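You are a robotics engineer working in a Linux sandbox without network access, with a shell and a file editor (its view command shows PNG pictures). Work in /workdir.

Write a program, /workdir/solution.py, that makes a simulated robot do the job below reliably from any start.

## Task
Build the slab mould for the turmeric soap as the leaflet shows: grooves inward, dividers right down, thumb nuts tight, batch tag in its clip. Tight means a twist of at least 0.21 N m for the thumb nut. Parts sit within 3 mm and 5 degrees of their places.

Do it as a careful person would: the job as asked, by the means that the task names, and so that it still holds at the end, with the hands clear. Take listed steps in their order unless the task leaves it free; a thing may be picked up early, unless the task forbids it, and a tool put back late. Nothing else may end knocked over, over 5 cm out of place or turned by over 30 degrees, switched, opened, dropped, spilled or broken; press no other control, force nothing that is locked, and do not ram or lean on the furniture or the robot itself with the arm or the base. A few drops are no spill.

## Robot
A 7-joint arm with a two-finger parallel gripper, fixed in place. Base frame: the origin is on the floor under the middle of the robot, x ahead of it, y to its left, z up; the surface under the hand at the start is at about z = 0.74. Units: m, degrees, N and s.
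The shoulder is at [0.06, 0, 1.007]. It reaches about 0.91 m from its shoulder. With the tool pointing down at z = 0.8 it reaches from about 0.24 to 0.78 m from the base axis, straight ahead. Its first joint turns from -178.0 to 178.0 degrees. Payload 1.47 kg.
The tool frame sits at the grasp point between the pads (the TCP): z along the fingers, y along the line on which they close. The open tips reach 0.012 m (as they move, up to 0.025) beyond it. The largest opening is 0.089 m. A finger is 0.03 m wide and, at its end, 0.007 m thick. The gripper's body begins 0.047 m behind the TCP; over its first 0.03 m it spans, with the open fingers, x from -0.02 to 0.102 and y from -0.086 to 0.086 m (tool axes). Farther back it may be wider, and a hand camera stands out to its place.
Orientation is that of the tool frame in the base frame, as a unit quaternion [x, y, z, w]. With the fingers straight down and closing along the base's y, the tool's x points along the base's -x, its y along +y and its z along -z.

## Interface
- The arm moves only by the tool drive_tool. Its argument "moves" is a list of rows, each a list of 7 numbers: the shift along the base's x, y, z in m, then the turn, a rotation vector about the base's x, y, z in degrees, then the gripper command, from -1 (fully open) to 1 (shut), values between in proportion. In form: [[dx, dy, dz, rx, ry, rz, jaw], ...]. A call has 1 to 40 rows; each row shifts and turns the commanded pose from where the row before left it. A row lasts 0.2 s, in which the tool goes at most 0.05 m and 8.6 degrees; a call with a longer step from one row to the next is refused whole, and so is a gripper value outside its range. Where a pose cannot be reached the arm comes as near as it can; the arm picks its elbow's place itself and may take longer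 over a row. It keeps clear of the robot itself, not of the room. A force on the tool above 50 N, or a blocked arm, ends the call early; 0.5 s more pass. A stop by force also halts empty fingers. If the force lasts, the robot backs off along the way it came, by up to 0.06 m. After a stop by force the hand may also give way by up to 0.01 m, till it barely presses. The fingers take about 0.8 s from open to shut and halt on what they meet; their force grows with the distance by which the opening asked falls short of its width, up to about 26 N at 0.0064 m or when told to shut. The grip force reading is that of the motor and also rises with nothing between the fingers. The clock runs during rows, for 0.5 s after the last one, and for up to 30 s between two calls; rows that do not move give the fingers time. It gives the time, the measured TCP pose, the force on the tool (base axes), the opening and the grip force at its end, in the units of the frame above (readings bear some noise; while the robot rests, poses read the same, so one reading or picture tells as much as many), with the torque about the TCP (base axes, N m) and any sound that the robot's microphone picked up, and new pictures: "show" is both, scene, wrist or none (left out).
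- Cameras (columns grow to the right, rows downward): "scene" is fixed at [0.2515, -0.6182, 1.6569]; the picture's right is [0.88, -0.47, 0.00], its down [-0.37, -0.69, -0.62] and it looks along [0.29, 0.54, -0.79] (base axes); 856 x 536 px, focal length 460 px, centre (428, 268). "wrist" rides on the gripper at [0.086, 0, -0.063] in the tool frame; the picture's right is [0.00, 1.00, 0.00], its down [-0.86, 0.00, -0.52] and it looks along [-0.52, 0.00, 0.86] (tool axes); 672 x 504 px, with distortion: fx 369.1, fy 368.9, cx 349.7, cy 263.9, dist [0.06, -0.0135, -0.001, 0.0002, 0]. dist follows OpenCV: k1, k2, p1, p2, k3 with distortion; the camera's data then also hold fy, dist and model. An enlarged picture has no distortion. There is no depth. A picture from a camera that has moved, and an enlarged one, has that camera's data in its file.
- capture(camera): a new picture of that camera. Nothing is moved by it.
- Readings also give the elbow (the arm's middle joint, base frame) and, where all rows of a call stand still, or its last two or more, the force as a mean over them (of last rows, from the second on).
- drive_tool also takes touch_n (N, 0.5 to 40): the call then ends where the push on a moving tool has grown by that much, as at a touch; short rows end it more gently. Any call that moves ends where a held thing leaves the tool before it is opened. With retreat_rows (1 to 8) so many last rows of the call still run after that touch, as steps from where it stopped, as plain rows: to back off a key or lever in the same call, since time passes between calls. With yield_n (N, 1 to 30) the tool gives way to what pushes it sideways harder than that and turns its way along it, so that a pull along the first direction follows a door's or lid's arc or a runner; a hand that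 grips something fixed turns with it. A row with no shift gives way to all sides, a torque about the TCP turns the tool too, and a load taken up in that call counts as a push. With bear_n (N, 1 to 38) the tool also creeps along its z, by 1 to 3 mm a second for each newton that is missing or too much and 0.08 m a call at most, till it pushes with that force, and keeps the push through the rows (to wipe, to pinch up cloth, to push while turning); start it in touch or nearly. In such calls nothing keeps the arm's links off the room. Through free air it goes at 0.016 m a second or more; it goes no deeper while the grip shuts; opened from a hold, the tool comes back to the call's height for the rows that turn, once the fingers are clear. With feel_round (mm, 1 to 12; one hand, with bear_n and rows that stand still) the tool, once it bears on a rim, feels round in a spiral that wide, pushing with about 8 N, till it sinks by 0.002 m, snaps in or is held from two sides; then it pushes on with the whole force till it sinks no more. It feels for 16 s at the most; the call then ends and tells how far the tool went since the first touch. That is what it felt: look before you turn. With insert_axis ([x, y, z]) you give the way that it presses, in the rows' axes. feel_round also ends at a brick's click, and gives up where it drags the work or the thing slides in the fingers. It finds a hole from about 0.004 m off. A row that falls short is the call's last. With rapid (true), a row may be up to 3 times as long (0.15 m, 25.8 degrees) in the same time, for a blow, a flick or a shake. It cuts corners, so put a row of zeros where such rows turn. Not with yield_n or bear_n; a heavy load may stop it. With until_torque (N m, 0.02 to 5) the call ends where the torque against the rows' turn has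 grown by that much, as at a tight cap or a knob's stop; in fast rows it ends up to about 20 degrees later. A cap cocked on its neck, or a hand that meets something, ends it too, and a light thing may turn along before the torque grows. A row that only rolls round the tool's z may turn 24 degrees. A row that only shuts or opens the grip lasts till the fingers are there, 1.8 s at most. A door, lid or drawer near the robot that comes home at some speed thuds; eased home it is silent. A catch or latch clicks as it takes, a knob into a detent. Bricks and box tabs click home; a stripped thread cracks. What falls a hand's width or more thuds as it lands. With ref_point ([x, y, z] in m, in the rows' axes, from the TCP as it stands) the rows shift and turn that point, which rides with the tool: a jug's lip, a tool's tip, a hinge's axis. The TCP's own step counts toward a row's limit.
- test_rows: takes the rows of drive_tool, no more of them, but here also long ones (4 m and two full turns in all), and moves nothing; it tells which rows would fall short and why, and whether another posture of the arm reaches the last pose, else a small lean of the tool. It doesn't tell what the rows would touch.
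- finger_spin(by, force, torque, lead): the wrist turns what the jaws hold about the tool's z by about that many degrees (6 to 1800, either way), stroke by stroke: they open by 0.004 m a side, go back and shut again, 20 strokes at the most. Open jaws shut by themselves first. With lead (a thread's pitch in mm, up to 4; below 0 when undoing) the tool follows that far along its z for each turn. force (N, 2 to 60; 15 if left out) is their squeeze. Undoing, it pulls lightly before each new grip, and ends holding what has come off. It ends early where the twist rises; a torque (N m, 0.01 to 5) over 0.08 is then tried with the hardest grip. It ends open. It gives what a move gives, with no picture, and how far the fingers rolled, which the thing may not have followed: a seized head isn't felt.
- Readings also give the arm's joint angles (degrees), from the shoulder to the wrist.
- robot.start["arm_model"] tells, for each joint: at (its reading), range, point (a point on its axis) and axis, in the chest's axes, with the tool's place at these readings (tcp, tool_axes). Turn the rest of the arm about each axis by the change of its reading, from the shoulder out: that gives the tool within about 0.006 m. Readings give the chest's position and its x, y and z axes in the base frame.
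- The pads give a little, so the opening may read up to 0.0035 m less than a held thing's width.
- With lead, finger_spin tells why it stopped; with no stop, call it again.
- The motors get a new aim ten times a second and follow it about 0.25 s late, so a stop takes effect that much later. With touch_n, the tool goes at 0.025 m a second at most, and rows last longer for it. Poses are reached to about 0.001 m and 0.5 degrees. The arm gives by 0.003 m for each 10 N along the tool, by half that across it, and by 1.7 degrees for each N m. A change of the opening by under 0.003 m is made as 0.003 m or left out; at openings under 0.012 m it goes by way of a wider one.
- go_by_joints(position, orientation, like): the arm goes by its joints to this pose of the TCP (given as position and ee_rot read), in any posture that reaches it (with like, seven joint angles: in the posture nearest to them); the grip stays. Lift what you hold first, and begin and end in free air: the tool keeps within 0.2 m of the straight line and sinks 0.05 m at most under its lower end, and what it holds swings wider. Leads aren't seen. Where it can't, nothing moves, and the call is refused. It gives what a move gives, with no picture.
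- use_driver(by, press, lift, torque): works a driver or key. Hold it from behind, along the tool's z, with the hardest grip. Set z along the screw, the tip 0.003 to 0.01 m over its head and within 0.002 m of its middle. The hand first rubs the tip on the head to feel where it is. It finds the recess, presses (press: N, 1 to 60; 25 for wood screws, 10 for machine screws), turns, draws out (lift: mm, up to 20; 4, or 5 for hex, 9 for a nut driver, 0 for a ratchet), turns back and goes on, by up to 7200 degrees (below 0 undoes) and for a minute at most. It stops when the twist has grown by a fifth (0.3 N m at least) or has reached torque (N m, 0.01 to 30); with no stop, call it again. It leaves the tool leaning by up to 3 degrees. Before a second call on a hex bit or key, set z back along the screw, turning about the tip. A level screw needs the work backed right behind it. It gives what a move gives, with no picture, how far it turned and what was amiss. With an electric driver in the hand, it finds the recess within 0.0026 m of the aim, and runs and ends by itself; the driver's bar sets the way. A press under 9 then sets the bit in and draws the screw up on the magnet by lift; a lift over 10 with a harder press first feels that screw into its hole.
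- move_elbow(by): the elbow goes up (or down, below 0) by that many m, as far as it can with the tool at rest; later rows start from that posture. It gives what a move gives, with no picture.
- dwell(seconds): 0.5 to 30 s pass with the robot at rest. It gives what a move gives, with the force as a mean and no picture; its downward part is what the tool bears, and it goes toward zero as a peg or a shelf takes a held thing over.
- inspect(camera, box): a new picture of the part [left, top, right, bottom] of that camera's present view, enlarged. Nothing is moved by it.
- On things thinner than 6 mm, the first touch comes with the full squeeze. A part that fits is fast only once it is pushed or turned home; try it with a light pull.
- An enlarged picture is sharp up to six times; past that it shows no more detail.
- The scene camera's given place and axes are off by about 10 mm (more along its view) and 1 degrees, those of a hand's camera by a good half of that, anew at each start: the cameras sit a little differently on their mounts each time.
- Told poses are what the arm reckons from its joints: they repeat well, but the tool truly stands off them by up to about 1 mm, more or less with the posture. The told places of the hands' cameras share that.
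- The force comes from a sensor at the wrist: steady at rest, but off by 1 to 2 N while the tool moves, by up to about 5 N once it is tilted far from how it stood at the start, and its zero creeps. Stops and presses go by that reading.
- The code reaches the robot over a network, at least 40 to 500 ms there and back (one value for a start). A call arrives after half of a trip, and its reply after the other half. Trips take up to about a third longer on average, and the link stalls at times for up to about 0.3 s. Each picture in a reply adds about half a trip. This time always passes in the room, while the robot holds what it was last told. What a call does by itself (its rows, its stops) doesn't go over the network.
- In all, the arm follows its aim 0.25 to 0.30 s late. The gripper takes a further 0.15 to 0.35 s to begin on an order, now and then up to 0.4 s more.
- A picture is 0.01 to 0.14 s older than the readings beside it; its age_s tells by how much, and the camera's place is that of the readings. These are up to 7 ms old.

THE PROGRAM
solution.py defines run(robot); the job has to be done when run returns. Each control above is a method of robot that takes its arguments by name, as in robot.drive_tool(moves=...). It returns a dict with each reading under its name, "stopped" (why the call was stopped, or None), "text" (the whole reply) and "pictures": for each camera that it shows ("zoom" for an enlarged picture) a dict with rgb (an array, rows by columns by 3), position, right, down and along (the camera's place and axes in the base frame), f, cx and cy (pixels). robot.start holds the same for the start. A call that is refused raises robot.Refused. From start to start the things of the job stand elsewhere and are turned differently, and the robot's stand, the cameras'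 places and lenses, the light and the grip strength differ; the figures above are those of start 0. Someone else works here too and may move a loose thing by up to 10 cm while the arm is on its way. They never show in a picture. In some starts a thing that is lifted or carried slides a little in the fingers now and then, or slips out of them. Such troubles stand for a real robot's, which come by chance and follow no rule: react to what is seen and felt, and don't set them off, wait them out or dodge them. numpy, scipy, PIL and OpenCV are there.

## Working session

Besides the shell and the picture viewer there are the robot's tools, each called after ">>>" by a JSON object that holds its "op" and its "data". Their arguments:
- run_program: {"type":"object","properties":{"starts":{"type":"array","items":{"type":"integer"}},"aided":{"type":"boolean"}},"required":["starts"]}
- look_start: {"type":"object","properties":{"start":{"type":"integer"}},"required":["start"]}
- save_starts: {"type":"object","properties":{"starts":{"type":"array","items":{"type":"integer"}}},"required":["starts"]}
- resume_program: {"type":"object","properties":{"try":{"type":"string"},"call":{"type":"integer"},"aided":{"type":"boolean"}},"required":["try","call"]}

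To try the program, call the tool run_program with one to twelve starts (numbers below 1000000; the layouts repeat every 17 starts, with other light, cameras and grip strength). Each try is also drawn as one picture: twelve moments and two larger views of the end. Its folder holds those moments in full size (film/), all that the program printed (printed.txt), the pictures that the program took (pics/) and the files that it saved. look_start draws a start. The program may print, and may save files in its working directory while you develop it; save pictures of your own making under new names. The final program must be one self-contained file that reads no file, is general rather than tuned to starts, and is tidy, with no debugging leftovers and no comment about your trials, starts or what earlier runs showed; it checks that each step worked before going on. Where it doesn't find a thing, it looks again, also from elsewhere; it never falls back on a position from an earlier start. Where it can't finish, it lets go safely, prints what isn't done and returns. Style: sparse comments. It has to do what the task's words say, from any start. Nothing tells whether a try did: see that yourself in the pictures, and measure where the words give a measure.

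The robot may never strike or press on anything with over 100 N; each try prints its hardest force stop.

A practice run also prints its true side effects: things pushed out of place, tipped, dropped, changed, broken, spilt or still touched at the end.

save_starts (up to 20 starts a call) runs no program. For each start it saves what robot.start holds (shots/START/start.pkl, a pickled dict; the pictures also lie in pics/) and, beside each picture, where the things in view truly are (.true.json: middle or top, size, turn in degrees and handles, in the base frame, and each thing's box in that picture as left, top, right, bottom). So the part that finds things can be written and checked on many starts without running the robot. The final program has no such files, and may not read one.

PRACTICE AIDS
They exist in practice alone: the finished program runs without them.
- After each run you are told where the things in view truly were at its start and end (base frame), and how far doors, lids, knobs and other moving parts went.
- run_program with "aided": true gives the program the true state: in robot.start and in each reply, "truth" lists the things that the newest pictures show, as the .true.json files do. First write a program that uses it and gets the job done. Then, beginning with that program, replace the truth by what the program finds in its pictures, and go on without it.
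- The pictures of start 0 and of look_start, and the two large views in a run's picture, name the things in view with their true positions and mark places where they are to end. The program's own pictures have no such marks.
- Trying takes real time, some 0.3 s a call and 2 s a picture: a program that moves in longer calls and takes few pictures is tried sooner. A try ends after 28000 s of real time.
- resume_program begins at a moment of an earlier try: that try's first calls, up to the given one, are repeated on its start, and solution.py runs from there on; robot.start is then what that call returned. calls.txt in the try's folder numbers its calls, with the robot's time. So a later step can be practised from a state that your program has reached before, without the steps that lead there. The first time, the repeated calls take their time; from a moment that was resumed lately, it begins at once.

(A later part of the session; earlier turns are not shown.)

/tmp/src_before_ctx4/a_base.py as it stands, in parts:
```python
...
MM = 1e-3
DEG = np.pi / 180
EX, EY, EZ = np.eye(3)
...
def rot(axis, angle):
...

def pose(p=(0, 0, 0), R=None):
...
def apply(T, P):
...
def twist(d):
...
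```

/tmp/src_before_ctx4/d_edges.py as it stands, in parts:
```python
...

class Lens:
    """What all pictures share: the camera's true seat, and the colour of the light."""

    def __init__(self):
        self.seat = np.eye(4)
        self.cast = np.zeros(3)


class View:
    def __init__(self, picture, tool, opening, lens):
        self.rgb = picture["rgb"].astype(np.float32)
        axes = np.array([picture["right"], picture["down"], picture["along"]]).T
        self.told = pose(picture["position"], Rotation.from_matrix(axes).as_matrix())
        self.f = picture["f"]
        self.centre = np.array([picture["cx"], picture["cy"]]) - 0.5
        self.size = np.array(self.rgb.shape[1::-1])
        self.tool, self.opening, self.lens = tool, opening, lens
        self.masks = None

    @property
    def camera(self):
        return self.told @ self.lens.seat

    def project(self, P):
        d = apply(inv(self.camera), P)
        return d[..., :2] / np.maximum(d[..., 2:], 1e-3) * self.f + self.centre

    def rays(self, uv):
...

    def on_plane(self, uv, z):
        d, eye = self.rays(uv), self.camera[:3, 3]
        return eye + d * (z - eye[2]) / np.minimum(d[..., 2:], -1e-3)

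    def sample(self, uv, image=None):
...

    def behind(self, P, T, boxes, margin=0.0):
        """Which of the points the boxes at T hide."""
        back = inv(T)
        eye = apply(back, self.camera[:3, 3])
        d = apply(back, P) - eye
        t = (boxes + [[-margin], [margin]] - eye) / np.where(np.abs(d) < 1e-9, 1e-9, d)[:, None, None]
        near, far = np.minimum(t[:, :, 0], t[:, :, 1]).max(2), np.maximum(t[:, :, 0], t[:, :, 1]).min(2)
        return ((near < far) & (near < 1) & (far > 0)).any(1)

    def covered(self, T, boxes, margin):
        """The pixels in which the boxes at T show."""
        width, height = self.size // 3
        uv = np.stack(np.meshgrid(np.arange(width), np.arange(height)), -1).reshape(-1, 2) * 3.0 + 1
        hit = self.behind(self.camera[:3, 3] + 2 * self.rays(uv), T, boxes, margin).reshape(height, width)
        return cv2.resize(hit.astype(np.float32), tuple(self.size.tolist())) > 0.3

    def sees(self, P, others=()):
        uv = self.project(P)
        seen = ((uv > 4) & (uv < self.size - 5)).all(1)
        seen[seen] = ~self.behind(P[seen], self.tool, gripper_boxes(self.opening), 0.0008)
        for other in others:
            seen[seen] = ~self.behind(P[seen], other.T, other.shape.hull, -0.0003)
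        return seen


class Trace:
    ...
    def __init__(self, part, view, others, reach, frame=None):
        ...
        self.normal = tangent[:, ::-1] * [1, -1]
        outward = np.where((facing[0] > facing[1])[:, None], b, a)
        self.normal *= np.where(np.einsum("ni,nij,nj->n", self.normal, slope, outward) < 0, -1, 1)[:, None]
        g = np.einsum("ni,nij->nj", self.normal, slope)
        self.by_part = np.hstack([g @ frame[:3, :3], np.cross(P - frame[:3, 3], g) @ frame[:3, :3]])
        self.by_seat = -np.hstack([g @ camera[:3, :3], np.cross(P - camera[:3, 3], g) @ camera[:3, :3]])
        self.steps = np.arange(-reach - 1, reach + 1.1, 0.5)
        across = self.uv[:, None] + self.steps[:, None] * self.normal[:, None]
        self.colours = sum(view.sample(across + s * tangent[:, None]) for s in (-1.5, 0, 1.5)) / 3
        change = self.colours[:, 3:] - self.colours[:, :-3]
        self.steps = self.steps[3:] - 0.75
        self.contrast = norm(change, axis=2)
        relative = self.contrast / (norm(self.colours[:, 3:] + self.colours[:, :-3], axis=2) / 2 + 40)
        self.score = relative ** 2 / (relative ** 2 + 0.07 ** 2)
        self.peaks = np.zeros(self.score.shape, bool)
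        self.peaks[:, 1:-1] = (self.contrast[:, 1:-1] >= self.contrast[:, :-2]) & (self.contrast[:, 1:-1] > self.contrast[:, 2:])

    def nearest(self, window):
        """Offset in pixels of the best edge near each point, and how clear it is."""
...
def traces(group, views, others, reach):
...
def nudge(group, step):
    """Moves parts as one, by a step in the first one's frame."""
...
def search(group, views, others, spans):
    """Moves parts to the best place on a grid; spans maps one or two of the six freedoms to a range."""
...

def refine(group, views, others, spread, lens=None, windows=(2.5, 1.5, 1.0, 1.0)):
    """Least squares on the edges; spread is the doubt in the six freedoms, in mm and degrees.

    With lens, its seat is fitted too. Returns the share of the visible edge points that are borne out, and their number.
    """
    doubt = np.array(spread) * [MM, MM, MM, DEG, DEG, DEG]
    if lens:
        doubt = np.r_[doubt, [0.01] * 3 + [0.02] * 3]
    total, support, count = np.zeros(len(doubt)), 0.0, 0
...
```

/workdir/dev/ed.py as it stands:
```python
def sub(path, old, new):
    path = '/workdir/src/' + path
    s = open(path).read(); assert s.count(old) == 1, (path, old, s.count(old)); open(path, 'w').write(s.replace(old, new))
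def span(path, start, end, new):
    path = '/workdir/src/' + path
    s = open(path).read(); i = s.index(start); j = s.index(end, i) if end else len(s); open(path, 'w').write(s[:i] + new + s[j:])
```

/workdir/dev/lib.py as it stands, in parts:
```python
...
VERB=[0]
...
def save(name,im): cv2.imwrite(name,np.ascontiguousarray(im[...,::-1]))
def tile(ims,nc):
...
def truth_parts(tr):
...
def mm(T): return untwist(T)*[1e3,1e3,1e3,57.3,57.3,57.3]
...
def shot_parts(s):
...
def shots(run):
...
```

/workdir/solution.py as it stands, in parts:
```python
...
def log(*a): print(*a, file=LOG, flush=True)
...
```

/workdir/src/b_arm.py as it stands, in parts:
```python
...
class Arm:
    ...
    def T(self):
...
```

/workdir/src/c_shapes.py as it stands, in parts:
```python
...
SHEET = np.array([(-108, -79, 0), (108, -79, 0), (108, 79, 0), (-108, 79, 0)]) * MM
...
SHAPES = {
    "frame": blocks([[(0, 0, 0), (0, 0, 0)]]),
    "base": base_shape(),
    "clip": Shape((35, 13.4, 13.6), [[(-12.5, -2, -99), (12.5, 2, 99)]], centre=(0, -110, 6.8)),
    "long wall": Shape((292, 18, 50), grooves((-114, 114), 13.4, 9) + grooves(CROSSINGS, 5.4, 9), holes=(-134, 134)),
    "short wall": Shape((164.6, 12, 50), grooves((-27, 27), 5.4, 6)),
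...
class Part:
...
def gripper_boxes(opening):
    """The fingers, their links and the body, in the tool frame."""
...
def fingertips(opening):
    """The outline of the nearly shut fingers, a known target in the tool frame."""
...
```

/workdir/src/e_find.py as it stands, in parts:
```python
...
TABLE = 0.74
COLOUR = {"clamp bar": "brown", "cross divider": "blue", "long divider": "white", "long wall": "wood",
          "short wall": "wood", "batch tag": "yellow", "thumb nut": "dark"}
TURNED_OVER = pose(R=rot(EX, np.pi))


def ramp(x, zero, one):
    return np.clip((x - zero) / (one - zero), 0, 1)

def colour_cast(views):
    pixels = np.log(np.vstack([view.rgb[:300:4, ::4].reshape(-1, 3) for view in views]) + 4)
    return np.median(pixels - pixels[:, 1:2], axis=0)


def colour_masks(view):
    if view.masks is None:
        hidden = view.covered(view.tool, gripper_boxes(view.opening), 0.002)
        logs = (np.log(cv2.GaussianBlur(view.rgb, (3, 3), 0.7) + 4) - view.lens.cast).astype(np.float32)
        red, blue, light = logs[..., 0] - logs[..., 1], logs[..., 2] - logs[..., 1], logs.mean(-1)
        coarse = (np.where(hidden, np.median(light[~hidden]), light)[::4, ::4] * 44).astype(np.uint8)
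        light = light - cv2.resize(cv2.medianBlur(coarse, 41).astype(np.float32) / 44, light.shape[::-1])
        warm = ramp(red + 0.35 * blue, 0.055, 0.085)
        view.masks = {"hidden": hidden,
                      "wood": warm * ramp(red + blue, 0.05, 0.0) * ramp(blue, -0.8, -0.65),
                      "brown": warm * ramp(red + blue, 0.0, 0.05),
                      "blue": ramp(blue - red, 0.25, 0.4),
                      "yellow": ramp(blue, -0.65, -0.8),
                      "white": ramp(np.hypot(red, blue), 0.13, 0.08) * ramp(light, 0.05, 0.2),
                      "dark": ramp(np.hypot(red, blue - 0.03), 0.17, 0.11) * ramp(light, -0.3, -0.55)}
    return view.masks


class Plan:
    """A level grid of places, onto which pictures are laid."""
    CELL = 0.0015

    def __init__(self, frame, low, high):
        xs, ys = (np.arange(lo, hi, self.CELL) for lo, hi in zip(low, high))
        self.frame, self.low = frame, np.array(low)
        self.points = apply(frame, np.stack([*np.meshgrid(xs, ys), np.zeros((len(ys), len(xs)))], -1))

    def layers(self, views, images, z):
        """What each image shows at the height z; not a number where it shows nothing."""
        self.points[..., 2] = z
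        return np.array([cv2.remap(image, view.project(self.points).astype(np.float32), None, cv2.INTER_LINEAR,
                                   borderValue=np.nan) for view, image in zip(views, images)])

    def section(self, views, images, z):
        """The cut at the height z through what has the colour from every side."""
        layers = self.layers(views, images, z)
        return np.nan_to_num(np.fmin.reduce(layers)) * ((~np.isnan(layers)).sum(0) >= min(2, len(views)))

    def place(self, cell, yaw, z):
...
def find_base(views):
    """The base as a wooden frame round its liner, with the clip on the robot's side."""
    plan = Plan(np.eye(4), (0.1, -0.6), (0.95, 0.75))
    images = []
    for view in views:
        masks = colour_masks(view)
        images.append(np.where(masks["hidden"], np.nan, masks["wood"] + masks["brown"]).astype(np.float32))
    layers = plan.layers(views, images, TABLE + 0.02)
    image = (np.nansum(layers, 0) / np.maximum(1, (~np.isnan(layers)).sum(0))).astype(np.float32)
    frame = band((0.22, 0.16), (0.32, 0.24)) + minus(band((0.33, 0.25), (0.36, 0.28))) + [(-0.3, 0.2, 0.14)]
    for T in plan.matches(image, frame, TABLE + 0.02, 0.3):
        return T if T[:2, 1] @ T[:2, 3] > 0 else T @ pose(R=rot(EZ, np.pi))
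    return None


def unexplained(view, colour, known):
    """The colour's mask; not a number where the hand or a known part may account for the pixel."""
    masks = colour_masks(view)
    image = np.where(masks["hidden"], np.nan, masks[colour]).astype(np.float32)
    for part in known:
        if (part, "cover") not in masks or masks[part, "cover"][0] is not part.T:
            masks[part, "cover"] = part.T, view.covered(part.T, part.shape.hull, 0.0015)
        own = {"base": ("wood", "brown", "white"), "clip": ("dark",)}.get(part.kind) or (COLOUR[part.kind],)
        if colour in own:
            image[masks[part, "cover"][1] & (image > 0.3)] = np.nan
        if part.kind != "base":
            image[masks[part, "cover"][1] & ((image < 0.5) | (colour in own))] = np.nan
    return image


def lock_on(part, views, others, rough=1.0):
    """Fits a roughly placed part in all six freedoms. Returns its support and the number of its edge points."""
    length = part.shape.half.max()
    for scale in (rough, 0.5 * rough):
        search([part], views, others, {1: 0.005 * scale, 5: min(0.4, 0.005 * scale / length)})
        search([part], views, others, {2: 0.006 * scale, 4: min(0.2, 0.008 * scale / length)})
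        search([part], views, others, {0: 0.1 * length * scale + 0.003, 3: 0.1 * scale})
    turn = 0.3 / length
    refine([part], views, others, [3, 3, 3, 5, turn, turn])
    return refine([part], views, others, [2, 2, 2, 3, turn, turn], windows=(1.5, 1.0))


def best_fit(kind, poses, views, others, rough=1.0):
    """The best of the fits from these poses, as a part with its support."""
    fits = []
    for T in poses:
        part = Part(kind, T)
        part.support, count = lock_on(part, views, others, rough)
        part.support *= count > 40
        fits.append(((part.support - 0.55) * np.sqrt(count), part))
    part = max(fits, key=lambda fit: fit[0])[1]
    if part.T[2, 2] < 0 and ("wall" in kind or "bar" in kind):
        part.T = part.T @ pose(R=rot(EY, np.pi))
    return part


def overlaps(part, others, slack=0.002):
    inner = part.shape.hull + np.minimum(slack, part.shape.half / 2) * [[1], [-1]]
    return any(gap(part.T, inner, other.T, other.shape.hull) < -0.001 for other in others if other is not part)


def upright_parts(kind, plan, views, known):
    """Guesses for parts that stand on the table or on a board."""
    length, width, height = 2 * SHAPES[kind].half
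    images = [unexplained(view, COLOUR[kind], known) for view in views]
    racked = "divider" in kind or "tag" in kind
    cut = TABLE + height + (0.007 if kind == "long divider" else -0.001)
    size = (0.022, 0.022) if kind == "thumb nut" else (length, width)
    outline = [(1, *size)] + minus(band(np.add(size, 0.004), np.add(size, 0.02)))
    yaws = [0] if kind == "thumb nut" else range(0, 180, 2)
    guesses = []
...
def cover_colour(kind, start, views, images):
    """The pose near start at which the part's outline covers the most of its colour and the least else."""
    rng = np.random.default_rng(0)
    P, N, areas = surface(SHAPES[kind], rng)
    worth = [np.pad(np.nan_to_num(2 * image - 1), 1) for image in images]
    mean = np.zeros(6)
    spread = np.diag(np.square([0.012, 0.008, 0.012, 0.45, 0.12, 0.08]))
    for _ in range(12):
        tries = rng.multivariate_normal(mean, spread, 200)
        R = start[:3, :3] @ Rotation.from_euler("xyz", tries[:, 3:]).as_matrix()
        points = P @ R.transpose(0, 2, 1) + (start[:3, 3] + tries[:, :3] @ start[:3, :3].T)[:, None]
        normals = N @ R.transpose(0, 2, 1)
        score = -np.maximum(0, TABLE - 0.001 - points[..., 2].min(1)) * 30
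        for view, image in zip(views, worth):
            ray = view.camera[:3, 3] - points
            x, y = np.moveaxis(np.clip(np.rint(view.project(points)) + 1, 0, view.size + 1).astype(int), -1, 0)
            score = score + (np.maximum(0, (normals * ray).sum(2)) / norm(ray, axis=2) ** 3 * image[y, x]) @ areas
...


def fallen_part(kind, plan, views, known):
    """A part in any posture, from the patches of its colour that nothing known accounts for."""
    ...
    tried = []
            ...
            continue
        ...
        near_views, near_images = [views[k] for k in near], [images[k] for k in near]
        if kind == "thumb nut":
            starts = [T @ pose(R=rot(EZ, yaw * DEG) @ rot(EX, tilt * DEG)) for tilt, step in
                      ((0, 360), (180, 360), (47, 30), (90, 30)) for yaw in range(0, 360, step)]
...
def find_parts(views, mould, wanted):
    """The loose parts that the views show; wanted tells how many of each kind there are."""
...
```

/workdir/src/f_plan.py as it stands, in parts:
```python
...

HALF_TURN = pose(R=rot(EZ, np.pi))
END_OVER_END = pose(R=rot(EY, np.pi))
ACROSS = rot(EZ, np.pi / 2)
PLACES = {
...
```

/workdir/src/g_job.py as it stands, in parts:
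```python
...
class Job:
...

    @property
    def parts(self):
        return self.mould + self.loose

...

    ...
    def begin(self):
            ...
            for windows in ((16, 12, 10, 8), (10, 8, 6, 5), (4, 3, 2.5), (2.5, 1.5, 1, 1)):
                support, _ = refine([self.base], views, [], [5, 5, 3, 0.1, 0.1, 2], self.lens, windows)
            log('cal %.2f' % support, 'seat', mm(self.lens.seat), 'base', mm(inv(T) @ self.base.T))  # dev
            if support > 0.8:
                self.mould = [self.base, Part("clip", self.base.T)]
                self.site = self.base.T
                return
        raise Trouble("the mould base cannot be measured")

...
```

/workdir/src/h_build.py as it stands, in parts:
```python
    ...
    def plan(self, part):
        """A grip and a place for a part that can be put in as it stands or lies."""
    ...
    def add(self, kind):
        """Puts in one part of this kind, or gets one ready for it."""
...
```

```bash
cd /workdir && cp -r src dev/src_018 && cat > /tmp/e.py <<'E'
import sys; sys.path.insert(0,'/workdir/dev')
from ed import *
span('d_edges.py','class Lens:','    @property\n    def camera','''class Lens:
    """What all pictures share: the camera's true seat, its blur and the colour of the light."""

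    def __init__(self):
        self.seat = np.eye(4)
        self.blur = 0.0
        self.cast = np.zeros(3)

    def sharpen(self, rgb):
        loss = np.exp(-0.5 * (2 * np.pi * self.blur * np.fft.fftfreq(32)) ** 2)
        kernel = np.fft.fftshift(np.fft.ifft(loss / (loss ** 2 + 0.01)).real)[11:22]
        return cv2.sepFilter2D(rgb, -1, kernel / kernel.sum(), kernel / kernel.sum())


class View:
    def __init__(self, picture, tool, opening, lens):
        self.rgb = lens.sharpen(np.ascontiguousarray(picture["rgb"], np.uint8))
        axes = np.array([picture["right"], picture["down"], picture["along"]]).T
        self.told = pose(picture["position"], Rotation.from_matrix(axes).as_matrix())
        self.f = picture["f"]
        self.centre = np.array([picture["cx"], picture["cy"]]) - 0.5
        self.size = np.array(self.rgb.shape[1::-1])
        self.tool, self.opening, self.lens = tool, opening, lens
        self.masks, self.covers = None, {}

''')
span('d_edges.py','    def on_plane','    def behind','''    def sample(self, uv):
        flat = uv.astype(np.float32).reshape(-1, *uv.shape[-2:])
        colours = cv2.remap(self.rgb.astype(np.float32), flat, None, cv2.INTER_LINEAR, borderMode=cv2.BORDER_REPLICATE)
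        return colours.reshape(*uv.shape[:-1], 3)

''')
span('d_edges.py','    def covered','    def sees','''    def covered(self, T, boxes, margin):
        """The pixels in which the boxes at T show."""
        key = T.tobytes(), boxes.tobytes()
        if key not in self.covers:
            width, height = self.size // 3
            uv = np.stack(np.meshgrid(np.arange(width), np.arange(height)), -1).reshape(-1, 2) * 3.0 + 1
            hit = self.behind(self.camera[:3, 3] + 2 * self.rays(uv), T, boxes, margin)
            self.covers[key] = hit.reshape(height, width).astype(np.uint8) * 255
        return cv2.resize(self.covers[key], tuple(self.size.tolist())) > 75

''')
sub('d_edges.py','sum(view.sample(across + s * tangent[:, None]) for s in (-1.5, 0, 1.5)) / 3','view.sample(np.array([across + s * tangent[:, None] for s in (-1.5, 0, 1.5)])).mean(0)')
span('d_edges.py','def refine(',None,'''def solve(J, offset, clear, total, window):
    """One robust step of least squares, in units of the doubt; total is the way already gone. Also how well each point fits."""
    step = np.zeros(len(total))
    for scale in np.array([1.0, 0.7, 0.5, 0.5]) * window + 0.3:
        weight = clear / (1 + ((offset - J @ step) / scale) ** 2) ** 2
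        step = np.linalg.solve(J.T * weight @ J + np.eye(len(total)), J.T * weight @ offset - total)
    total += step
    return step, np.minimum(1, clear / 0.3) * np.exp(-0.5 * (offset - J @ step) ** 2)


def refine(group, views, others, spread, windows=(2.5, 1.5, 1.0, 1.0)):
    """Fits parts, as one, to their edges; spread is the doubt in the six freedoms, in mm and degrees.

    Returns the share of the visible edge points that are borne out, and their number.
    """
    doubt, total = np.array(spread) * [MM, MM, MM, DEG, DEG, DEG], np.zeros(6)
    for window in windows:
        found = traces(group, views, others, int(2 * window + 1))
        if not found:
            return 0.0, 0
        J = np.vstack([trace.by_part for trace in found]) * doubt
        step, fit = solve(J, *np.hstack([trace.nearest(window) for trace in found]), total, window)
        nudge(group, step * doubt)
    return fit.mean(), len(fit)


def calibrate(lens, base, loose, views, windows):
    """Fits the camera's seat together with the base, the loose parts and the fingertips. Returns the support."""
    parts = [base] + loose
    spreads = [[10, 10, 10, 1.2, 1.2, 1.2], [5, 5, 3, 0.1, 0.1, 2]] + [[2, 2, 2, 2, 2, 2]] * len(loose)
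    doubt = (np.array(spreads) * [MM, MM, MM, DEG, DEG, DEG]).ravel()
    total = np.zeros(len(doubt))
    for window in windows:
        rows, offsets = [], []
        for view in views:
            tips = [Part("fingers", view.tool, fingertips(view.opening))] * (window < 5)
            for k, part in enumerate(parts + tips, 1):
                for trace in traces([part], [view], parts, int(2 * window + 1)):
                    J = np.zeros((trace.n, len(parts) + 2, 6))
                    J[:, 0], J[:, k] = trace.by_seat, trace.by_part
                    rows.append(J[:, :-1].reshape(trace.n, -1) * doubt)
                    offsets.append(trace.nearest(window))
        if not rows:
            return 0.0
        step, fit = solve(np.vstack(rows), *np.hstack(offsets), total, window)
        seat, *steps = (step * doubt).reshape(-1, 6)
        lens.seat = lens.seat @ twist(seat)
        for part, step in zip(parts, steps):
            nudge([part], step)
    return fit.mean()


def blur_of(part, views):
    """The blur of the pictures in pixels, from how steep a part's edges are in them."""
    shares = []
    for trace in traces([part], views, [], 6):
        rows, k = np.arange(trace.n), np.clip(trace.contrast.argmax(1), 8, len(trace.steps) - 9)
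        shares += list(trace.contrast[rows, k] / (norm(trace.colours[rows, k + 10] - trace.colours[rows, k - 7], axis=1) + 1e-6))
    return np.interp(np.median(shares), [0.5, 0.65, 0.8, 0.95], [1.05, 0.8, 0.55, 0.0])
''')
sub('e_find.py','np.log(np.vstack([view.rgb[:300:4, ::4].reshape(-1, 3) for view in views]) + 4)','np.log(np.vstack([view.rgb[:300:4, ::4].reshape(-1, 3) for view in views]) + 4.0)')
span('e_find.py','def colour_masks','class Plan','''def colour_mask(view, colour):
    """How much each pixel has the colour; not a number where the hand hides it."""
    hidden = view.covered(view.tool, gripper_boxes(view.opening), 0.002)
    if view.masks is None:
        logs = (np.log(cv2.GaussianBlur(view.rgb.astype(np.float32), (3, 3), 0.7) + 4) - view.lens.cast).astype(np.float32)
        red, blue, light = logs[..., 0] - logs[..., 1], logs[..., 2] - logs[..., 1], logs.mean(-1)
        coarse = (np.where(hidden, np.median(light[~hidden]), light)[::4, ::4] * 44).astype(np.uint8)
        light = light - cv2.resize(cv2.medianBlur(coarse, 41).astype(np.float32) / 44, light.shape[::-1])
        warm = ramp(red + 0.35 * blue, 0.055, 0.085)
        masks = {"wood": warm * ramp(red + blue, 0.05, 0.0) * ramp(blue, -0.8, -0.65),
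                 "brown": warm * ramp(red + blue, 0.0, 0.05),
                 "blue": ramp(blue - red, 0.25, 0.4),
                 "yellow": ramp(blue, -0.65, -0.8),
                 "white": ramp(np.hypot(red, blue), 0.13, 0.08) * ramp(light, 0.05, 0.2),
                 "dark": ramp(np.hypot(red, blue - 0.03), 0.17, 0.11) * ramp(light, -0.3, -0.55)}
        view.masks = {name: (mask * 255).astype(np.uint8) for name, mask in masks.items()}
    return np.where(hidden, np.float32(np.nan), view.masks[colour] / np.float32(255))


''')
span('e_find.py','    images = []\n    for view in views:\n        masks = colour_masks','    layers = plan.layers(views, images, TABLE + 0.02)','''    images = [colour_mask(view, "wood") + colour_mask(view, "brown") for view in views]
''')
span('e_find.py','def unexplained','def lock_on','''def unexplained(view, colour, known):
    """The colour's mask; not a number where the hand or a known part may account for the pixel."""
    image = colour_mask(view, colour)
    for part in known:
        cover = view.covered(part.T, part.shape.hull, 0.0015)
        if part.kind == "base":
            liner = view.covered(part.T, np.array([[SHEET[0] - MM * EZ, SHEET[2]]]) * 0.96, 0)
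            own = {"wood": cover & ~liner, "brown": cover & ~liner, "white": cover}.get(colour, False)
            image[own & (image > 0.3)] = np.nan
        else:
            image[cover & ((image < 0.5) | (colour == COLOUR.get(part.kind, "dark")))] = np.nan
    return image


''')
sub('e_find.py','''        self.points = apply(frame, np.stack([*np.meshgrid(xs, ys), np.zeros((len(ys), len(xs)))], -1))
''','''        self.size = len(xs), len(ys)
''')
span('e_find.py','        self.points[..., 2] = z','    def section','''        cells = np.array([(0, 0), (1, 0), (1, 1), (0, 1)]) * self.size
        corners = np.array([self.place(cell, 0, z)[:3, 3] for cell in cells])
        layers = []
        for view, image in zip(views, images):
            seen = apply(inv(view.camera), corners) @ np.array([[view.f, 0, 0], [0, view.f, 0], [*view.centre, 1]])
            H = np.linalg.lstsq(np.c_[cells, np.ones(4)], seen, rcond=None)[0].T
            layer = cv2.warpPerspective(image, H, self.size, flags=cv2.INTER_LINEAR | cv2.WARP_INVERSE_MAP, borderValue=np.nan)
            layer[np.add.outer(H[2, 1] * np.arange(self.size[1]), H[2, 0] * np.arange(self.size[0])) < -H[2, 2]] = np.nan
            layers.append(layer)
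        return np.array(layers)

''')
sub('g_job.py','''                support, _ = refine([self.base], views, [], [5, 5, 3, 0.1, 0.1, 2], self.lens, windows)
''','''                support = calibrate(self.lens, self.base, [], views, windows)
''')
sub('g_job.py','''                self.site = self.base.T
                return
''','''                self.site, self.lens.blur = self.base.T, blur_of(self.base, views)
                return views
''')
E
python /tmp/e.py; sed -n 1,200p runs/018_start104/log.txt | grep -n "fallen\|guess thumb\|^survey\|^#\|SURP" | head -30; grep -n "fallen\|^survey\|^#\|SURP" runs/018_start113/log.txt | cut -c1-170 | head -40
```

```text
37:    guess thumb nut [ 369.8 -262.2  749.8] 0.7
38:    guess thumb nut [ 469.6 -335.5  756.3] 0.92
39:    guess thumb nut [ 379.  -424.2  746.5] 0.7
40:    guess thumb nut [ 466.1 -231.5  756.2] 0.94
41:survey cb93 cb92 cd95 cd94 cd94 cd93 ld92 ld91 lw95 lw93 sw95 sw93 bt92 tn94 tn92 tn70 tn70 9
42:# long wall [-228.9 -153.7   12.3] [ -0.2   0.1 100. ] cost 0.00 G [-0.  -0.  13.8] z [   0.    0. -100.] 103s
66:# long wall [-523.9   15.5    9.8] [ 2.7 -5.6 99.8] cost 2.50 G [ 0.   0.  21.8] z [   0.   -0. -100.] 175s
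90:# short wall [394.4  34.9  12.2] [  0.2   0.1 100. ] cost 0.00 G [ 0.   0.  13.8] z [   0.   -0. -100.] 232s
114:# short wall [440.4  34.4  12.1] [  0.2   0.3 100. ] cost 0.00 G [-0.  -0.  13.8] z [   0.    0. -100.] 279s
138:# long divider [-321.7  -11.4   12.9] [  0.1   0.6 100. ] cost 0.00 G [ 0.   0.  13.8] z [   0.   -0. -100.] 342s
162:# long divider [-359.6  -10.5   12.7] [  0.1   0.3 100. ] cost 0.00 G [ 0.   0.  13.8] z [   0.   -0. -100.] 405s
186:# cross divider [227.1  36.8  12.4] [  0.4   0.3 100. ] cost 0.00 G [ 0.   0.  13.8] z [   0.   -0. -100.] 469s
42:    fallen? clamp bar [593.7 376.9 755.6] [ 0.  -0.3  1. ] 0.51
43:    fallen? long divider [799.2 237.8 772.1] [-0.   0.2  1. ] 0.57
44:    fallen? long divider [831.8  25.9 789.9] [0.3 0.8 0.5] 0.55
45:    fallen? long wall [615.9 616.1 748.8] [ 0. -1.  0.] 0.78
46:    fallen? thumb nut [ 414.7 -135.   748.1] [0. 0. 1.] 0.64
47:    fallen? thumb nut [281.2 273.7 749.1] [ 0.3  0.9 -0. ] 0.28
48:    fallen? thumb nut [533.8 587.9 745.9] [-0.1  1.  -0.3] 0.57
49:    fallen? thumb nut [ 529.2 -115.4  759.2] [ 0. -0. -1.] 0.51
50:    fallen? thumb nut [ 383.1 -206.7  820.1] [-0.   0.9  0.5] 0.45
51:survey cb69 cd76 cd72 cd70 cd67 ld77 lw78 sw75 sw70 bt71 tn73 tn68 lw78 tn64 9
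52:# long wall [-393.    23.6   13.9] [ -0.1  -0.1 100. ] cost 0.52 G [ 1.4 -0.  16. ] z [-17.4   0.  -98.5] 91s
76:# rearrange long wall [(array([-505.9,   51.8,   -9.9]), array([   0.4, -100. ,    0.8]))]
89:# long wall [-54.7 -22.2  32.4] [ 24.9 -96.8   0.9] cost 0.65 G [ 0.   0.  31.8] z [   0.   -0. -100.] 226s
93:SURPRISE the fingers missed the long wall
123:    fallen? clamp bar [594.5 375.9 753.7] [0. 0. 1.] 0.64
124:    fallen? long divider [799.4 234.8 771.9] [-0.   0.1  1. ] 0.54
125:    fallen? long divider [834.6  28.  778.4] [0.2 0.9 0.5] 0.53
126:    fallen? thumb nut [ 414.6 -135.2  747.8] [0. 0. 1.] 0.64
127:    fallen? thumb nut [291.1 267.2 750.1] [-0.  1. -0.] 0.27
128:    fallen? thumb nut [ 529.  -115.   754.8] [0.1 0.  1. ] 0.64
150:    fallen? clamp bar [594.5 375.9 753.7] [0. 0. 1.] 0.64
151:    fallen? long divider [799.4 234.8 771.9] [-0.   0.1  1. ] 0.54
152:    fallen? long divider [834.6  28.  778.4] [0.2 0.9 0.5] 0.53
153:    fallen? thumb nut [ 414.7 -133.7  747.3] [0.1 0.  1. ] 0.65
174:    fallen? clamp bar [594.5 375.9 753.7] [0. 0. 1.] 0.64
175:    fallen? long divider [841.6  28.2 798.1] [ 0.2 -0.7 -0.7] 0.31
176:    fallen? long divider [852.3   6.3 780.3] [-0.1  1.   0.3] 0.26
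177:    fallen? long divider [800.3 232.8 771.6] [-0.   0.2  1. ] 0.56
178:    fallen? long divider [835.7 -17.9 835.2] [0.  0.9 0.4] 0.27
179:    fallen? thumb nut [ 414.9 -134.5  747.7] [ 0. -0.  1.] 0.61
180:    fallen? thumb nut [291.1 267.2 750.1] [-0.  1. -0.] 0.27
181:    fallen? thumb nut [ 529.1 -114.6  755.6] [ 0.1 -0.   1. ] 0.65
182:    fallen? thumb nut [ 414.9 -134.5  747.7] [ 0. -0.  1.] 0.61
183:    fallen? thumb nut [291.1 267.2 750.1] [-0.  1. -0.] 0.27
203:    fallen? clamp bar [593.7 375.5 759.5] [ 0.  -0.4  0.9] 0.5
204:    fallen? long divider [841.6  28.2 798.1] [ 0.2 -0.7 -0.7] 0.31
205:    fallen? long divider [852.3   6.3 780.3] [-0.1  1.   0.3] 0.26
206:    fallen? long divider [800.3 232.8 771.6] [-0.   0.2  1. ] 0.56
207:    fallen? long divider [835.7 -17.9 835.2] [0.  0.9 0.4] 0.27
208:    fallen? thumb nut [ 414.9 -134.5  747.7] [ 0. -0.  1.] 0.61
```

```bash
cd /workdir && cat > dev/t20.py <<'E'
from lib import *
import time
WANT={"clamp bar":2,"cross divider":4,"long divider":2,"long wall":2,"short wall":2,"batch tag":1,"thumb nut":4}
def redo(run):
    S=shots(run); idx=[i for i,s in enumerate(S) if s['name']=='survey'][:9]
    lens=Lens(); lens.seat=S[idx[0]]['seat']; lens.cast=S[idx[0]]['cast']; mould=shot_parts(S[idx[0]])[:2]
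    mk=lambda s: View(s,s['T'],s['w'],lens)
    first=[mk(s) for s in S[:idx[0]] if s['name']=='begin'][-5:]
    lens.blur=blur_of(mould[0],first)
    V=[mk(S[i]) for i in [idx[0]-1]+idx]
    tr=[]
    for i in idx:
        for t in truth_parts(S[i]['truth'] or []):
            if not any(q.kind==t.kind and norm(q.p-t.p)<.003 for q in tr): tr.append(t)
    return S,lens,mould,first,V,tr
if __name__=='__main__':
  VERB[0]='-v' in sys.argv
  for run in [a for a in sys.argv[1:] if a!='-v']:
    S,lens,mould,first,V,tr=redo(run); t0=time.time()
    F=find_parts(V,mould,WANT); t1=time.time(); s0=mm(lens.seat); n0=len(F)
    sup=calibrate(lens,mould[0],F,first+V,(2.5,1.5,1.5,1,1)); mould[1].T=mould[0].T; t2=time.time()
    F=find_parts(V,mould,WANT)
    print(run,'blur %.2f'%lens.blur,'t %.0f %.0f %.0f'%(t1-t0,t2-t1,time.time()-t2),n0,len(F),'cal %.2f'%sup,mm(lens.seat)-s0,' '.join('%s%s%.0f'%(p.kind[0],p.kind.split()[1][0],p.support*100) for p in F))
    for p in tr:
        if p.kind=='base': continue
        c=[f for f in F if f.kind==p.kind]; f=min(c,key=lambda f:norm(f.p-p.p)) if c else None
        if f is None or norm(f.p-p.p)>.003 or p.tilt or ('wall' in p.kind and f.T[:3,0]@p.T[:3,0]<.99) or f.T[2,2]<.998:
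            print('   ',p.kind,p.p*1e3,'tilt',p.tilt,*(() if f is None else ((f.p-p.p)*1e3,'tilt %.0f'%np.degrees(np.arccos(f.T[2,2])),'x.x %.2f'%(f.T[:3,0]@p.T[:3,0]),'%.2f'%f.support)))
    for f in F:
        if f.kind=='thumb nut' and f.T[2,2]<.998: print('    found nut',f.p*1e3,'tilt %.0f'%np.degrees(np.arccos(f.T[2,2])),'%.2f'%f.support)
  import resource; print('mem',resource.getrusage(resource.RUSAGE_SELF).ru_maxrss//1024)
E
python dev/t20.py 018_start113 018_start104 018_start111
```

```text
018_start113 blur 0.99 t 17 2 17 17 17 cal 0.85 [ 0.84 -0.18 -0.49 -0.01 -0.27  0.49] cb87 cb69 cd90 cd88 cd88 cd88 ld87 ld83 lw92 sw91 sw88 bt87 tn87 tn85 tn85 tn84 lw92
    clamp bar [593. 377. 754.] tilt 0 [ 0.71  2.83 -4.25] tilt 1 x.x 1.00 0.69
    long wall [616. 617. 749.] tilt 90 [ 1.46 -0.7   1.  ] tilt 89 x.x 1.00 0.92
018_start104 blur 0.00 t 14 3 14 17 17 cal 0.92 [-0.24 -0.29 -0.21 -0.07  0.06  0.06] cb93 cb77 cd94 cd94 cd94 cd93 ld92 ld92 lw96 lw96 sw95 sw93 bt92 tn93 tn92 tn74 tn72
    long wall [546. 522. 770.] tilt 4 [-0.22  0.23  0.49] tilt 4 x.x 1.00 0.96
    thumb nut [ 371. -262.  751.] tilt 47 [-1.26 -0.33 -1.47] tilt 15 x.x -0.98 0.72
    found nut [ 376.58 -423.85  749.66] tilt 9 0.74
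    found nut [ 369.74 -262.33  749.53] tilt 15 0.72
018_start111 blur 0.00 t 18 3 18 17 17 cal 0.93 [ 0.26 -0.09 -0.17 -0.02 -0.06  0.32] cb93 cb93 cd93 cd93 cd92 cd92 ld93 ld91 lw96 lw94 sw95 sw94 bt92 tn94 tn93 tn91 tn65
    found nut [ 416.53 -422.68  751.66] tilt 47 0.65
mem 526
```

```bash
cd /workdir && cat > /tmp/v.py <<'E'
import sys; sys.path.insert(0,'dev')
from t20 import *
ims=[]
for run,p in (('018_start104',(.371,-.262,.751)),('018_start104',(.377,-.424,.751)),('018_start111',(.4165,-.4227,.752)),('018_start113',(.4147,-.135,.748))):
    S,lens,mould,first,V,tr=redo(run); row=[];row2=[]
    for v in V:
        uv=v.project(np.array(p))
        if v.sees(np.array([p])).all() and len(row)<6:
            c=lambda im: cv2.resize(cv2.getRectSubPix(im,(56,56),tuple(map(float,uv))),None,fx=3,fy=3,interpolation=cv2.INTER_CUBIC)
            row.append(c(np.clip(v.rgb*1.6,0,255).astype(np.uint8))); row2.append(c(np.dstack([np.nan_to_num(colour_mask(v,'dark'))*255]*3).astype(np.uint8)))
    z=[np.zeros((168,168,3),np.uint8)]*(6-len(row)); ims+=row+z+row2+z
save('/tmp/m.png',tile(ims,6))
E
python /tmp/v.py
```

```text
(no output)
```

View /tmp/m.png

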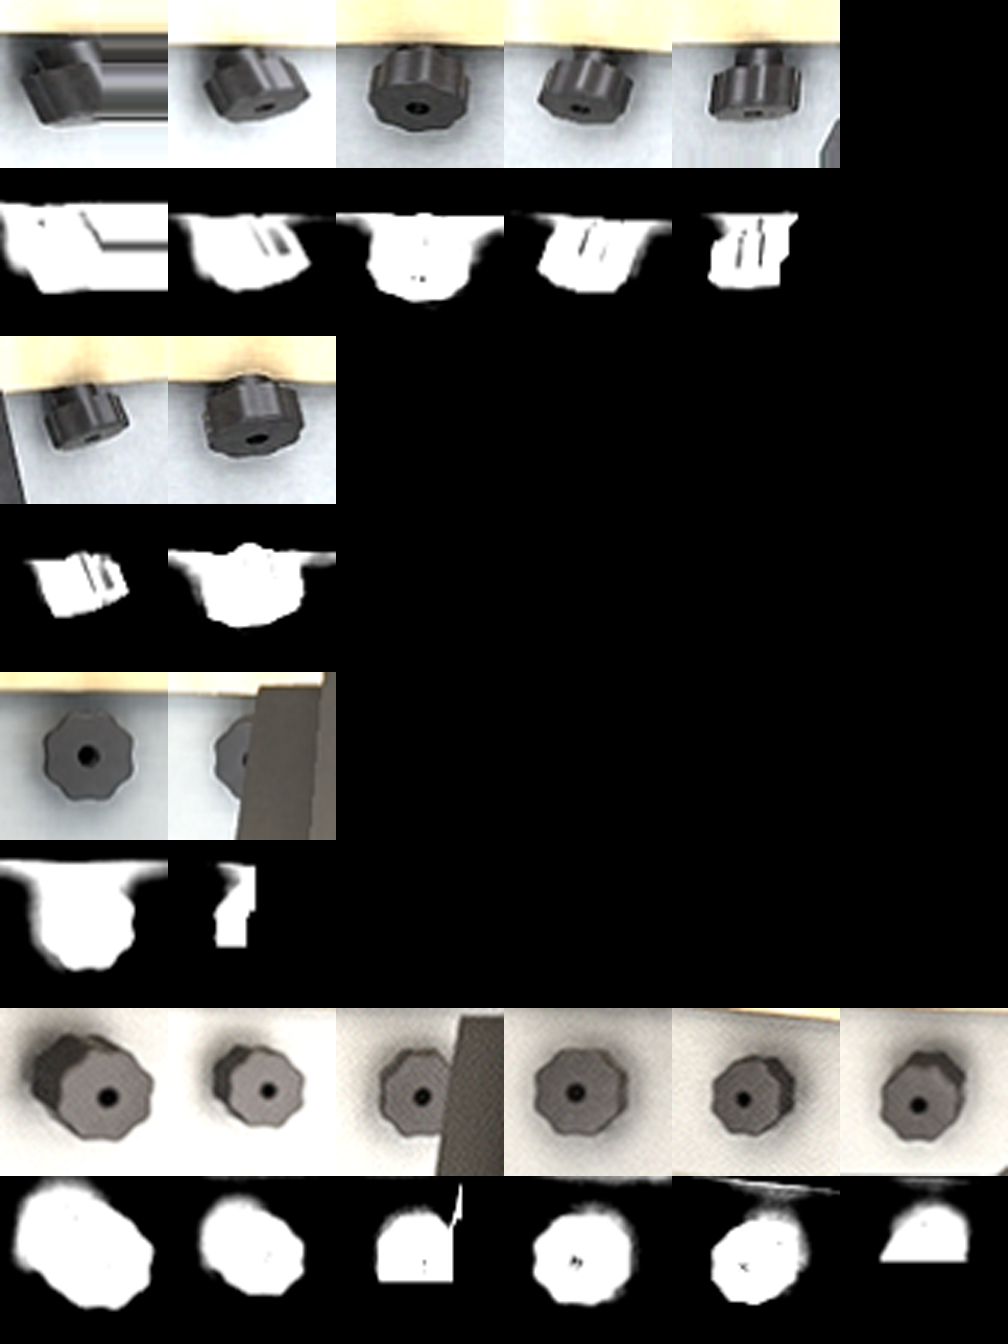

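```bash
cd /workdir && cat > /tmp/e.py <<'E'
import sys; sys.path.insert(0,'/workdir/dev')
from ed import *
sub('e_find.py','''TURNED_OVER = pose(R=rot(EX, np.pi))
''','''TURNED_OVER = pose(R=rot(EX, np.pi))
HALF_TURN = pose(R=rot(EZ, np.pi))
END_OVER_END = pose(R=rot(EY, np.pi))
CREDIBLE, SURE = 0.65, 0.83
''')
sub('f_plan.py','''HALF_TURN = pose(R=rot(EZ, np.pi))
END_OVER_END = pose(R=rot(EY, np.pi))
''','')
sub('e_find.py','else T @ pose(R=rot(EZ, np.pi))','else T @ HALF_TURN')
span('e_find.py','def lock_on','def overlaps','''def lock_on(part, views, others, rough=1.0):
    """Fits a roughly placed part in all six freedoms. Returns its support and the number of its edge points."""
    length = part.shape.half.max()
    if part.kind == "thumb nut":
        level = [Part("frame", pose(part.p)), part]
        search(level, views, others, {0: 0.008 * rough, 1: 0.008 * rough})
        search(level, views, others, {2: 0.006 * rough})
        refine([part], views, others, [3, 3, 3, 8, 8, 0], windows=(2.5, 1.5))
        search([part], views, others, {5: np.pi / 8})
    else:
        for scale in (rough, 0.5 * rough):
            search([part], views, others, {1: 0.005 * scale, 5: min(0.4, 0.005 * scale / length)})
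            search([part], views, others, {2: 0.006 * scale, 4: min(0.2, 0.008 * scale / length)})
            search([part], views, others, {0: 0.1 * length * scale + 0.003, 3: 0.1 * scale})
    turn = min(10, 0.3 / length)
    refine([part], views, others, [3, 3, 3, 5, turn, turn])
    return refine([part], views, others, [2, 2, 2, 3, turn, turn], windows=(1.5, 1.0))


def best_fit(kind, poses, views, others, rough=1.0):
    """The best of the fits from these poses, as a part with its support."""
    views = [view for view in views if view.sees(apply(poses[0], SHAPES[kind].half * [[-0.8], [0], [0.8]])).any()]
    fits = []
    for T in poses:
        part = Part(kind, T)
        part.support, count = lock_on(part, views, others, rough)
        part.support *= count > 40
        fits.append(((part.support - 0.6) * count ** 0.25, part))
    part = max(fits, key=lambda fit: fit[0])[1]
    if part.T[2, 2] < 0 and ("wall" in kind or "bar" in kind):
        part.T = part.T @ END_OVER_END
    return part


def measure(kind, poses, views, others):
    """Like best_fit, but where the fit is poor it also tries postures and places that look alike."""
    part = best_fit(kind, poses, views, others)
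    if part.support > SURE:
        return part
    if kind == "thumb nut":
        starts = [pose(poses[0][:3, 3], rot(EZ, yaw * DEG) @ rot(EX, tilt * DEG))
                  for tilt, step in ((0, 360), (180, 360), (45, 30), (90, 30), (135, 45)) for yaw in range(0, 360, step)]
    else:
        starts = [part.T @ turn for turn in (HALF_TURN, TURNED_OVER)]
        starts += [part.T @ pose(0.004 * np.array([0, y, z])) for y, z in ((1, 1), (1, -1), (-1, 1), (-1, -1))]
    return best_fit(kind, [part.T] + starts, views, others, 0.7)


''')
sub('e_find.py','np.square([0.012, 0.008, 0.012, 0.45, 0.12, 0.08])','np.square([0.008 + 0.15 * SHAPES[kind].half[0], 0.008, 0.012, 0.45, 0.12, 0.08])')
span('e_find.py','        if kind == "thumb nut":\n            starts = [T @ pose(R=rot(EZ, yaw * DEG)',None,'''        nut = kind == "thumb nut"
        turns = product(range(0, 360, 90) if kind == "batch tag" else [0], [0] if nut else (0, 45, 90, 135))
        covers = [cover_colour(kind, T @ pose(R=rot(EZ, yaw * DEG) @ rot(EX, roll * DEG)), near_views, near_images)
                  for yaw, roll in turns]
        covers.sort(key=lambda cover: -cover[1])
        starts = [pose(covers[0][0][:3, 3])] if nut else [cover @ flip for cover, _ in covers[:2] for flip in (np.eye(4), TURNED_OVER)]
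        part = measure(kind, starts, near_views, known)
        log('    fallen?', kind, part.p * 1e3, part.T[2, :3], round(part.support, 2))  # dev
        if part.support > CREDIBLE and not overlaps(part, known):
            return part
    return None


def find_parts(views, mould, wanted, earlier=()):
    """The loose parts that the views show; wanted tells how many of each kind there are, earlier where some were."""
    plan = Plan(mould[0].T, (-0.72, -0.3), (0.72, 0.3))
    found = []

    def missing(kind):
        return wanted[kind] - sum(part.kind == kind for part in found)

    def accept(fits, least):
        for part in sorted(fits, key=lambda part: -part.support):
            if part.support > least and missing(part.kind) and not overlaps(part, mould + found):
                found.append(part)

    accept([best_fit(part.kind, [part.T], views, mould + [other for other in earlier if other is not part], 0.5)
            for part in earlier], SURE - 0.05)
    for kind in filter(missing, COLOUR):
        guesses = upright_parts(kind, plan, views, mould + found)
        accept([measure(kind, [guess.T] + [guess.T @ HALF_TURN] * ("wall" in kind), views,
                        mould + found + [other for other in guesses if other is not guess]) for guess in guesses], CREDIBLE)
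    for kind in COLOUR:
        while missing(kind):
            part = fallen_part(kind, plan, views, mould + found)
            if part is None:
                break
            found.append(part)
    return found
''')
E
python /tmp/e.py; sed -i 's/F=find_parts(V,mould,WANT)$/F=find_parts(V,mould,WANT,F)/' dev/t20.py; (python dev/t20.py 018_start113 018_start104 018_start111 018_start107 018_start102 > /tmp/a.txt &  python dev/t20.py 018_start109 018_start114 018_start116 017_start8 017_start13 > /tmp/b.txt; wait); cat /tmp/a.txt /tmp/b.txt
```

```text
018_start113 blur 0.99 t 68 3 18 17 17 cal 0.87 [ 0.91 -0.25 -0.47 -0.05 -0.32  0.48] lw92 lw91 sw91 cd90 cd89 cd89 cd89 ld88 sw88 ld87 cb87 tn87 bt86 tn85 tn85 cb84 tn83
    long wall [616. 617. 749.] tilt 90 [ 1.19 -0.48  1.18] tilt 89 x.x 1.00 0.92
018_start104 blur 0.00 t 32 4 5 17 17 cal 0.93 [-0.23 -0.29 -0.21 -0.07  0.06  0.06] lw96 lw96 sw95 cd94 cd94 tn94 cd94 tn93 sw93 cd93 cb93 cb93 ld92 ld92 bt92 tn86 tn84
    long wall [546. 522. 770.] tilt 4 [-0.2   0.24  0.52] tilt 4 x.x 1.00 0.96
    thumb nut [ 371. -262.  751.] tilt 47 [-0.04 -0.35  0.77] tilt 50 x.x -0.82 0.86
    found nut [ 370.96 -262.35  751.77] tilt 50 0.86
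    found nut [ 378.92 -423.36  752.4 ] tilt 58 0.84
018_start111 blur 0.00 t 39 2 11 17 17 cal 0.93 [ 0.26 -0.09 -0.17 -0.02 -0.06  0.32] lw96 sw95 sw94 lw94 tn94 cb93 cb93 tn93 cd93 ld93 cd93 cd92 cd92 bt92 ld91 tn91 tn76
    found nut [ 414.19 -420.93  748.1 ] tilt 25 0.76
018_start107 blur 0.80 t 19 2 4 17 17 cal 0.90 [ 0.27 -0.17 -0.25 -0.02 -0.09  0.16] sw94 sw94 lw93 cd93 cd93 lw92 cd92 tn91 cb90 bt90 cd90 ld90 ld89 tn89 tn89 tn89 cb87
018_start102 blur 0.00 t 15 2 4 17 17 cal 0.93 [ 0.14 -0.21  0.05 -0.06 -0.06  0.1 ] lw96 lw95 cb95 sw95 sw94 cd94 tn94 cb94 bt94 tn94 tn93 cd93 cd93 tn93 ld93 cd92 ld92
mem 525
018_start109 blur 0.57 t 26 5 4 17 17 cal 0.92 [-0.2  -0.22 -0.23 -0.05  0.05  0.1 ] lw95 lw95 sw94 cd93 cd92 cb92 sw92 cd92 tn92 ld92 cd92 ld91 tn91 tn90 bt90 tn90 cb90
018_start114 blur 0.00 t 22 3 4 17 17 cal 0.93 [ 0.27  0.12 -0.68 -0.07 -0.07  0.21] cd95 lw94 sw94 lw94 cd94 sw94 bt94 cd94 cb93 tn93 cd93 tn93 tn92 tn92 ld92 cb91 ld91
    long wall [544. 578. 770.] tilt 3 [-0.08 -0.26 -0.12] tilt 3 x.x 1.00 0.94
018_start116 blur 0.63 t 13 3 4 17 17 cal 0.92 [ 0.16 -0.06  0.49  0.03 -0.02  0.22] sw95 lw94 lw93 cd93 bt93 cd93 cd93 tn92 sw92 cd92 cb92 cb91 tn91 tn90 ld90 ld90 tn90
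017_start8 blur 0.14 t 12 4 4 17 17 cal 0.90 [-0.07 -0.27  0.11 -0.12  0.06 -0.05] lw95 cd94 lw93 cd93 sw93 sw93 tn92 cd92 tn92 cb91 ld91 tn90 ld90 cb90 bt90 cd90 tn89
017_start13 blur 0.04 t 33 3 4 17 17 cal 0.93 [ 0.34 -0.13 -0.17 -0.05 -0.07  0.31] lw95 cd94 cd94 sw94 cd94 sw94 cb93 cd93 lw93 tn93 tn92 tn92 bt92 ld91 ld91 cb90 tn89
mem 633
```

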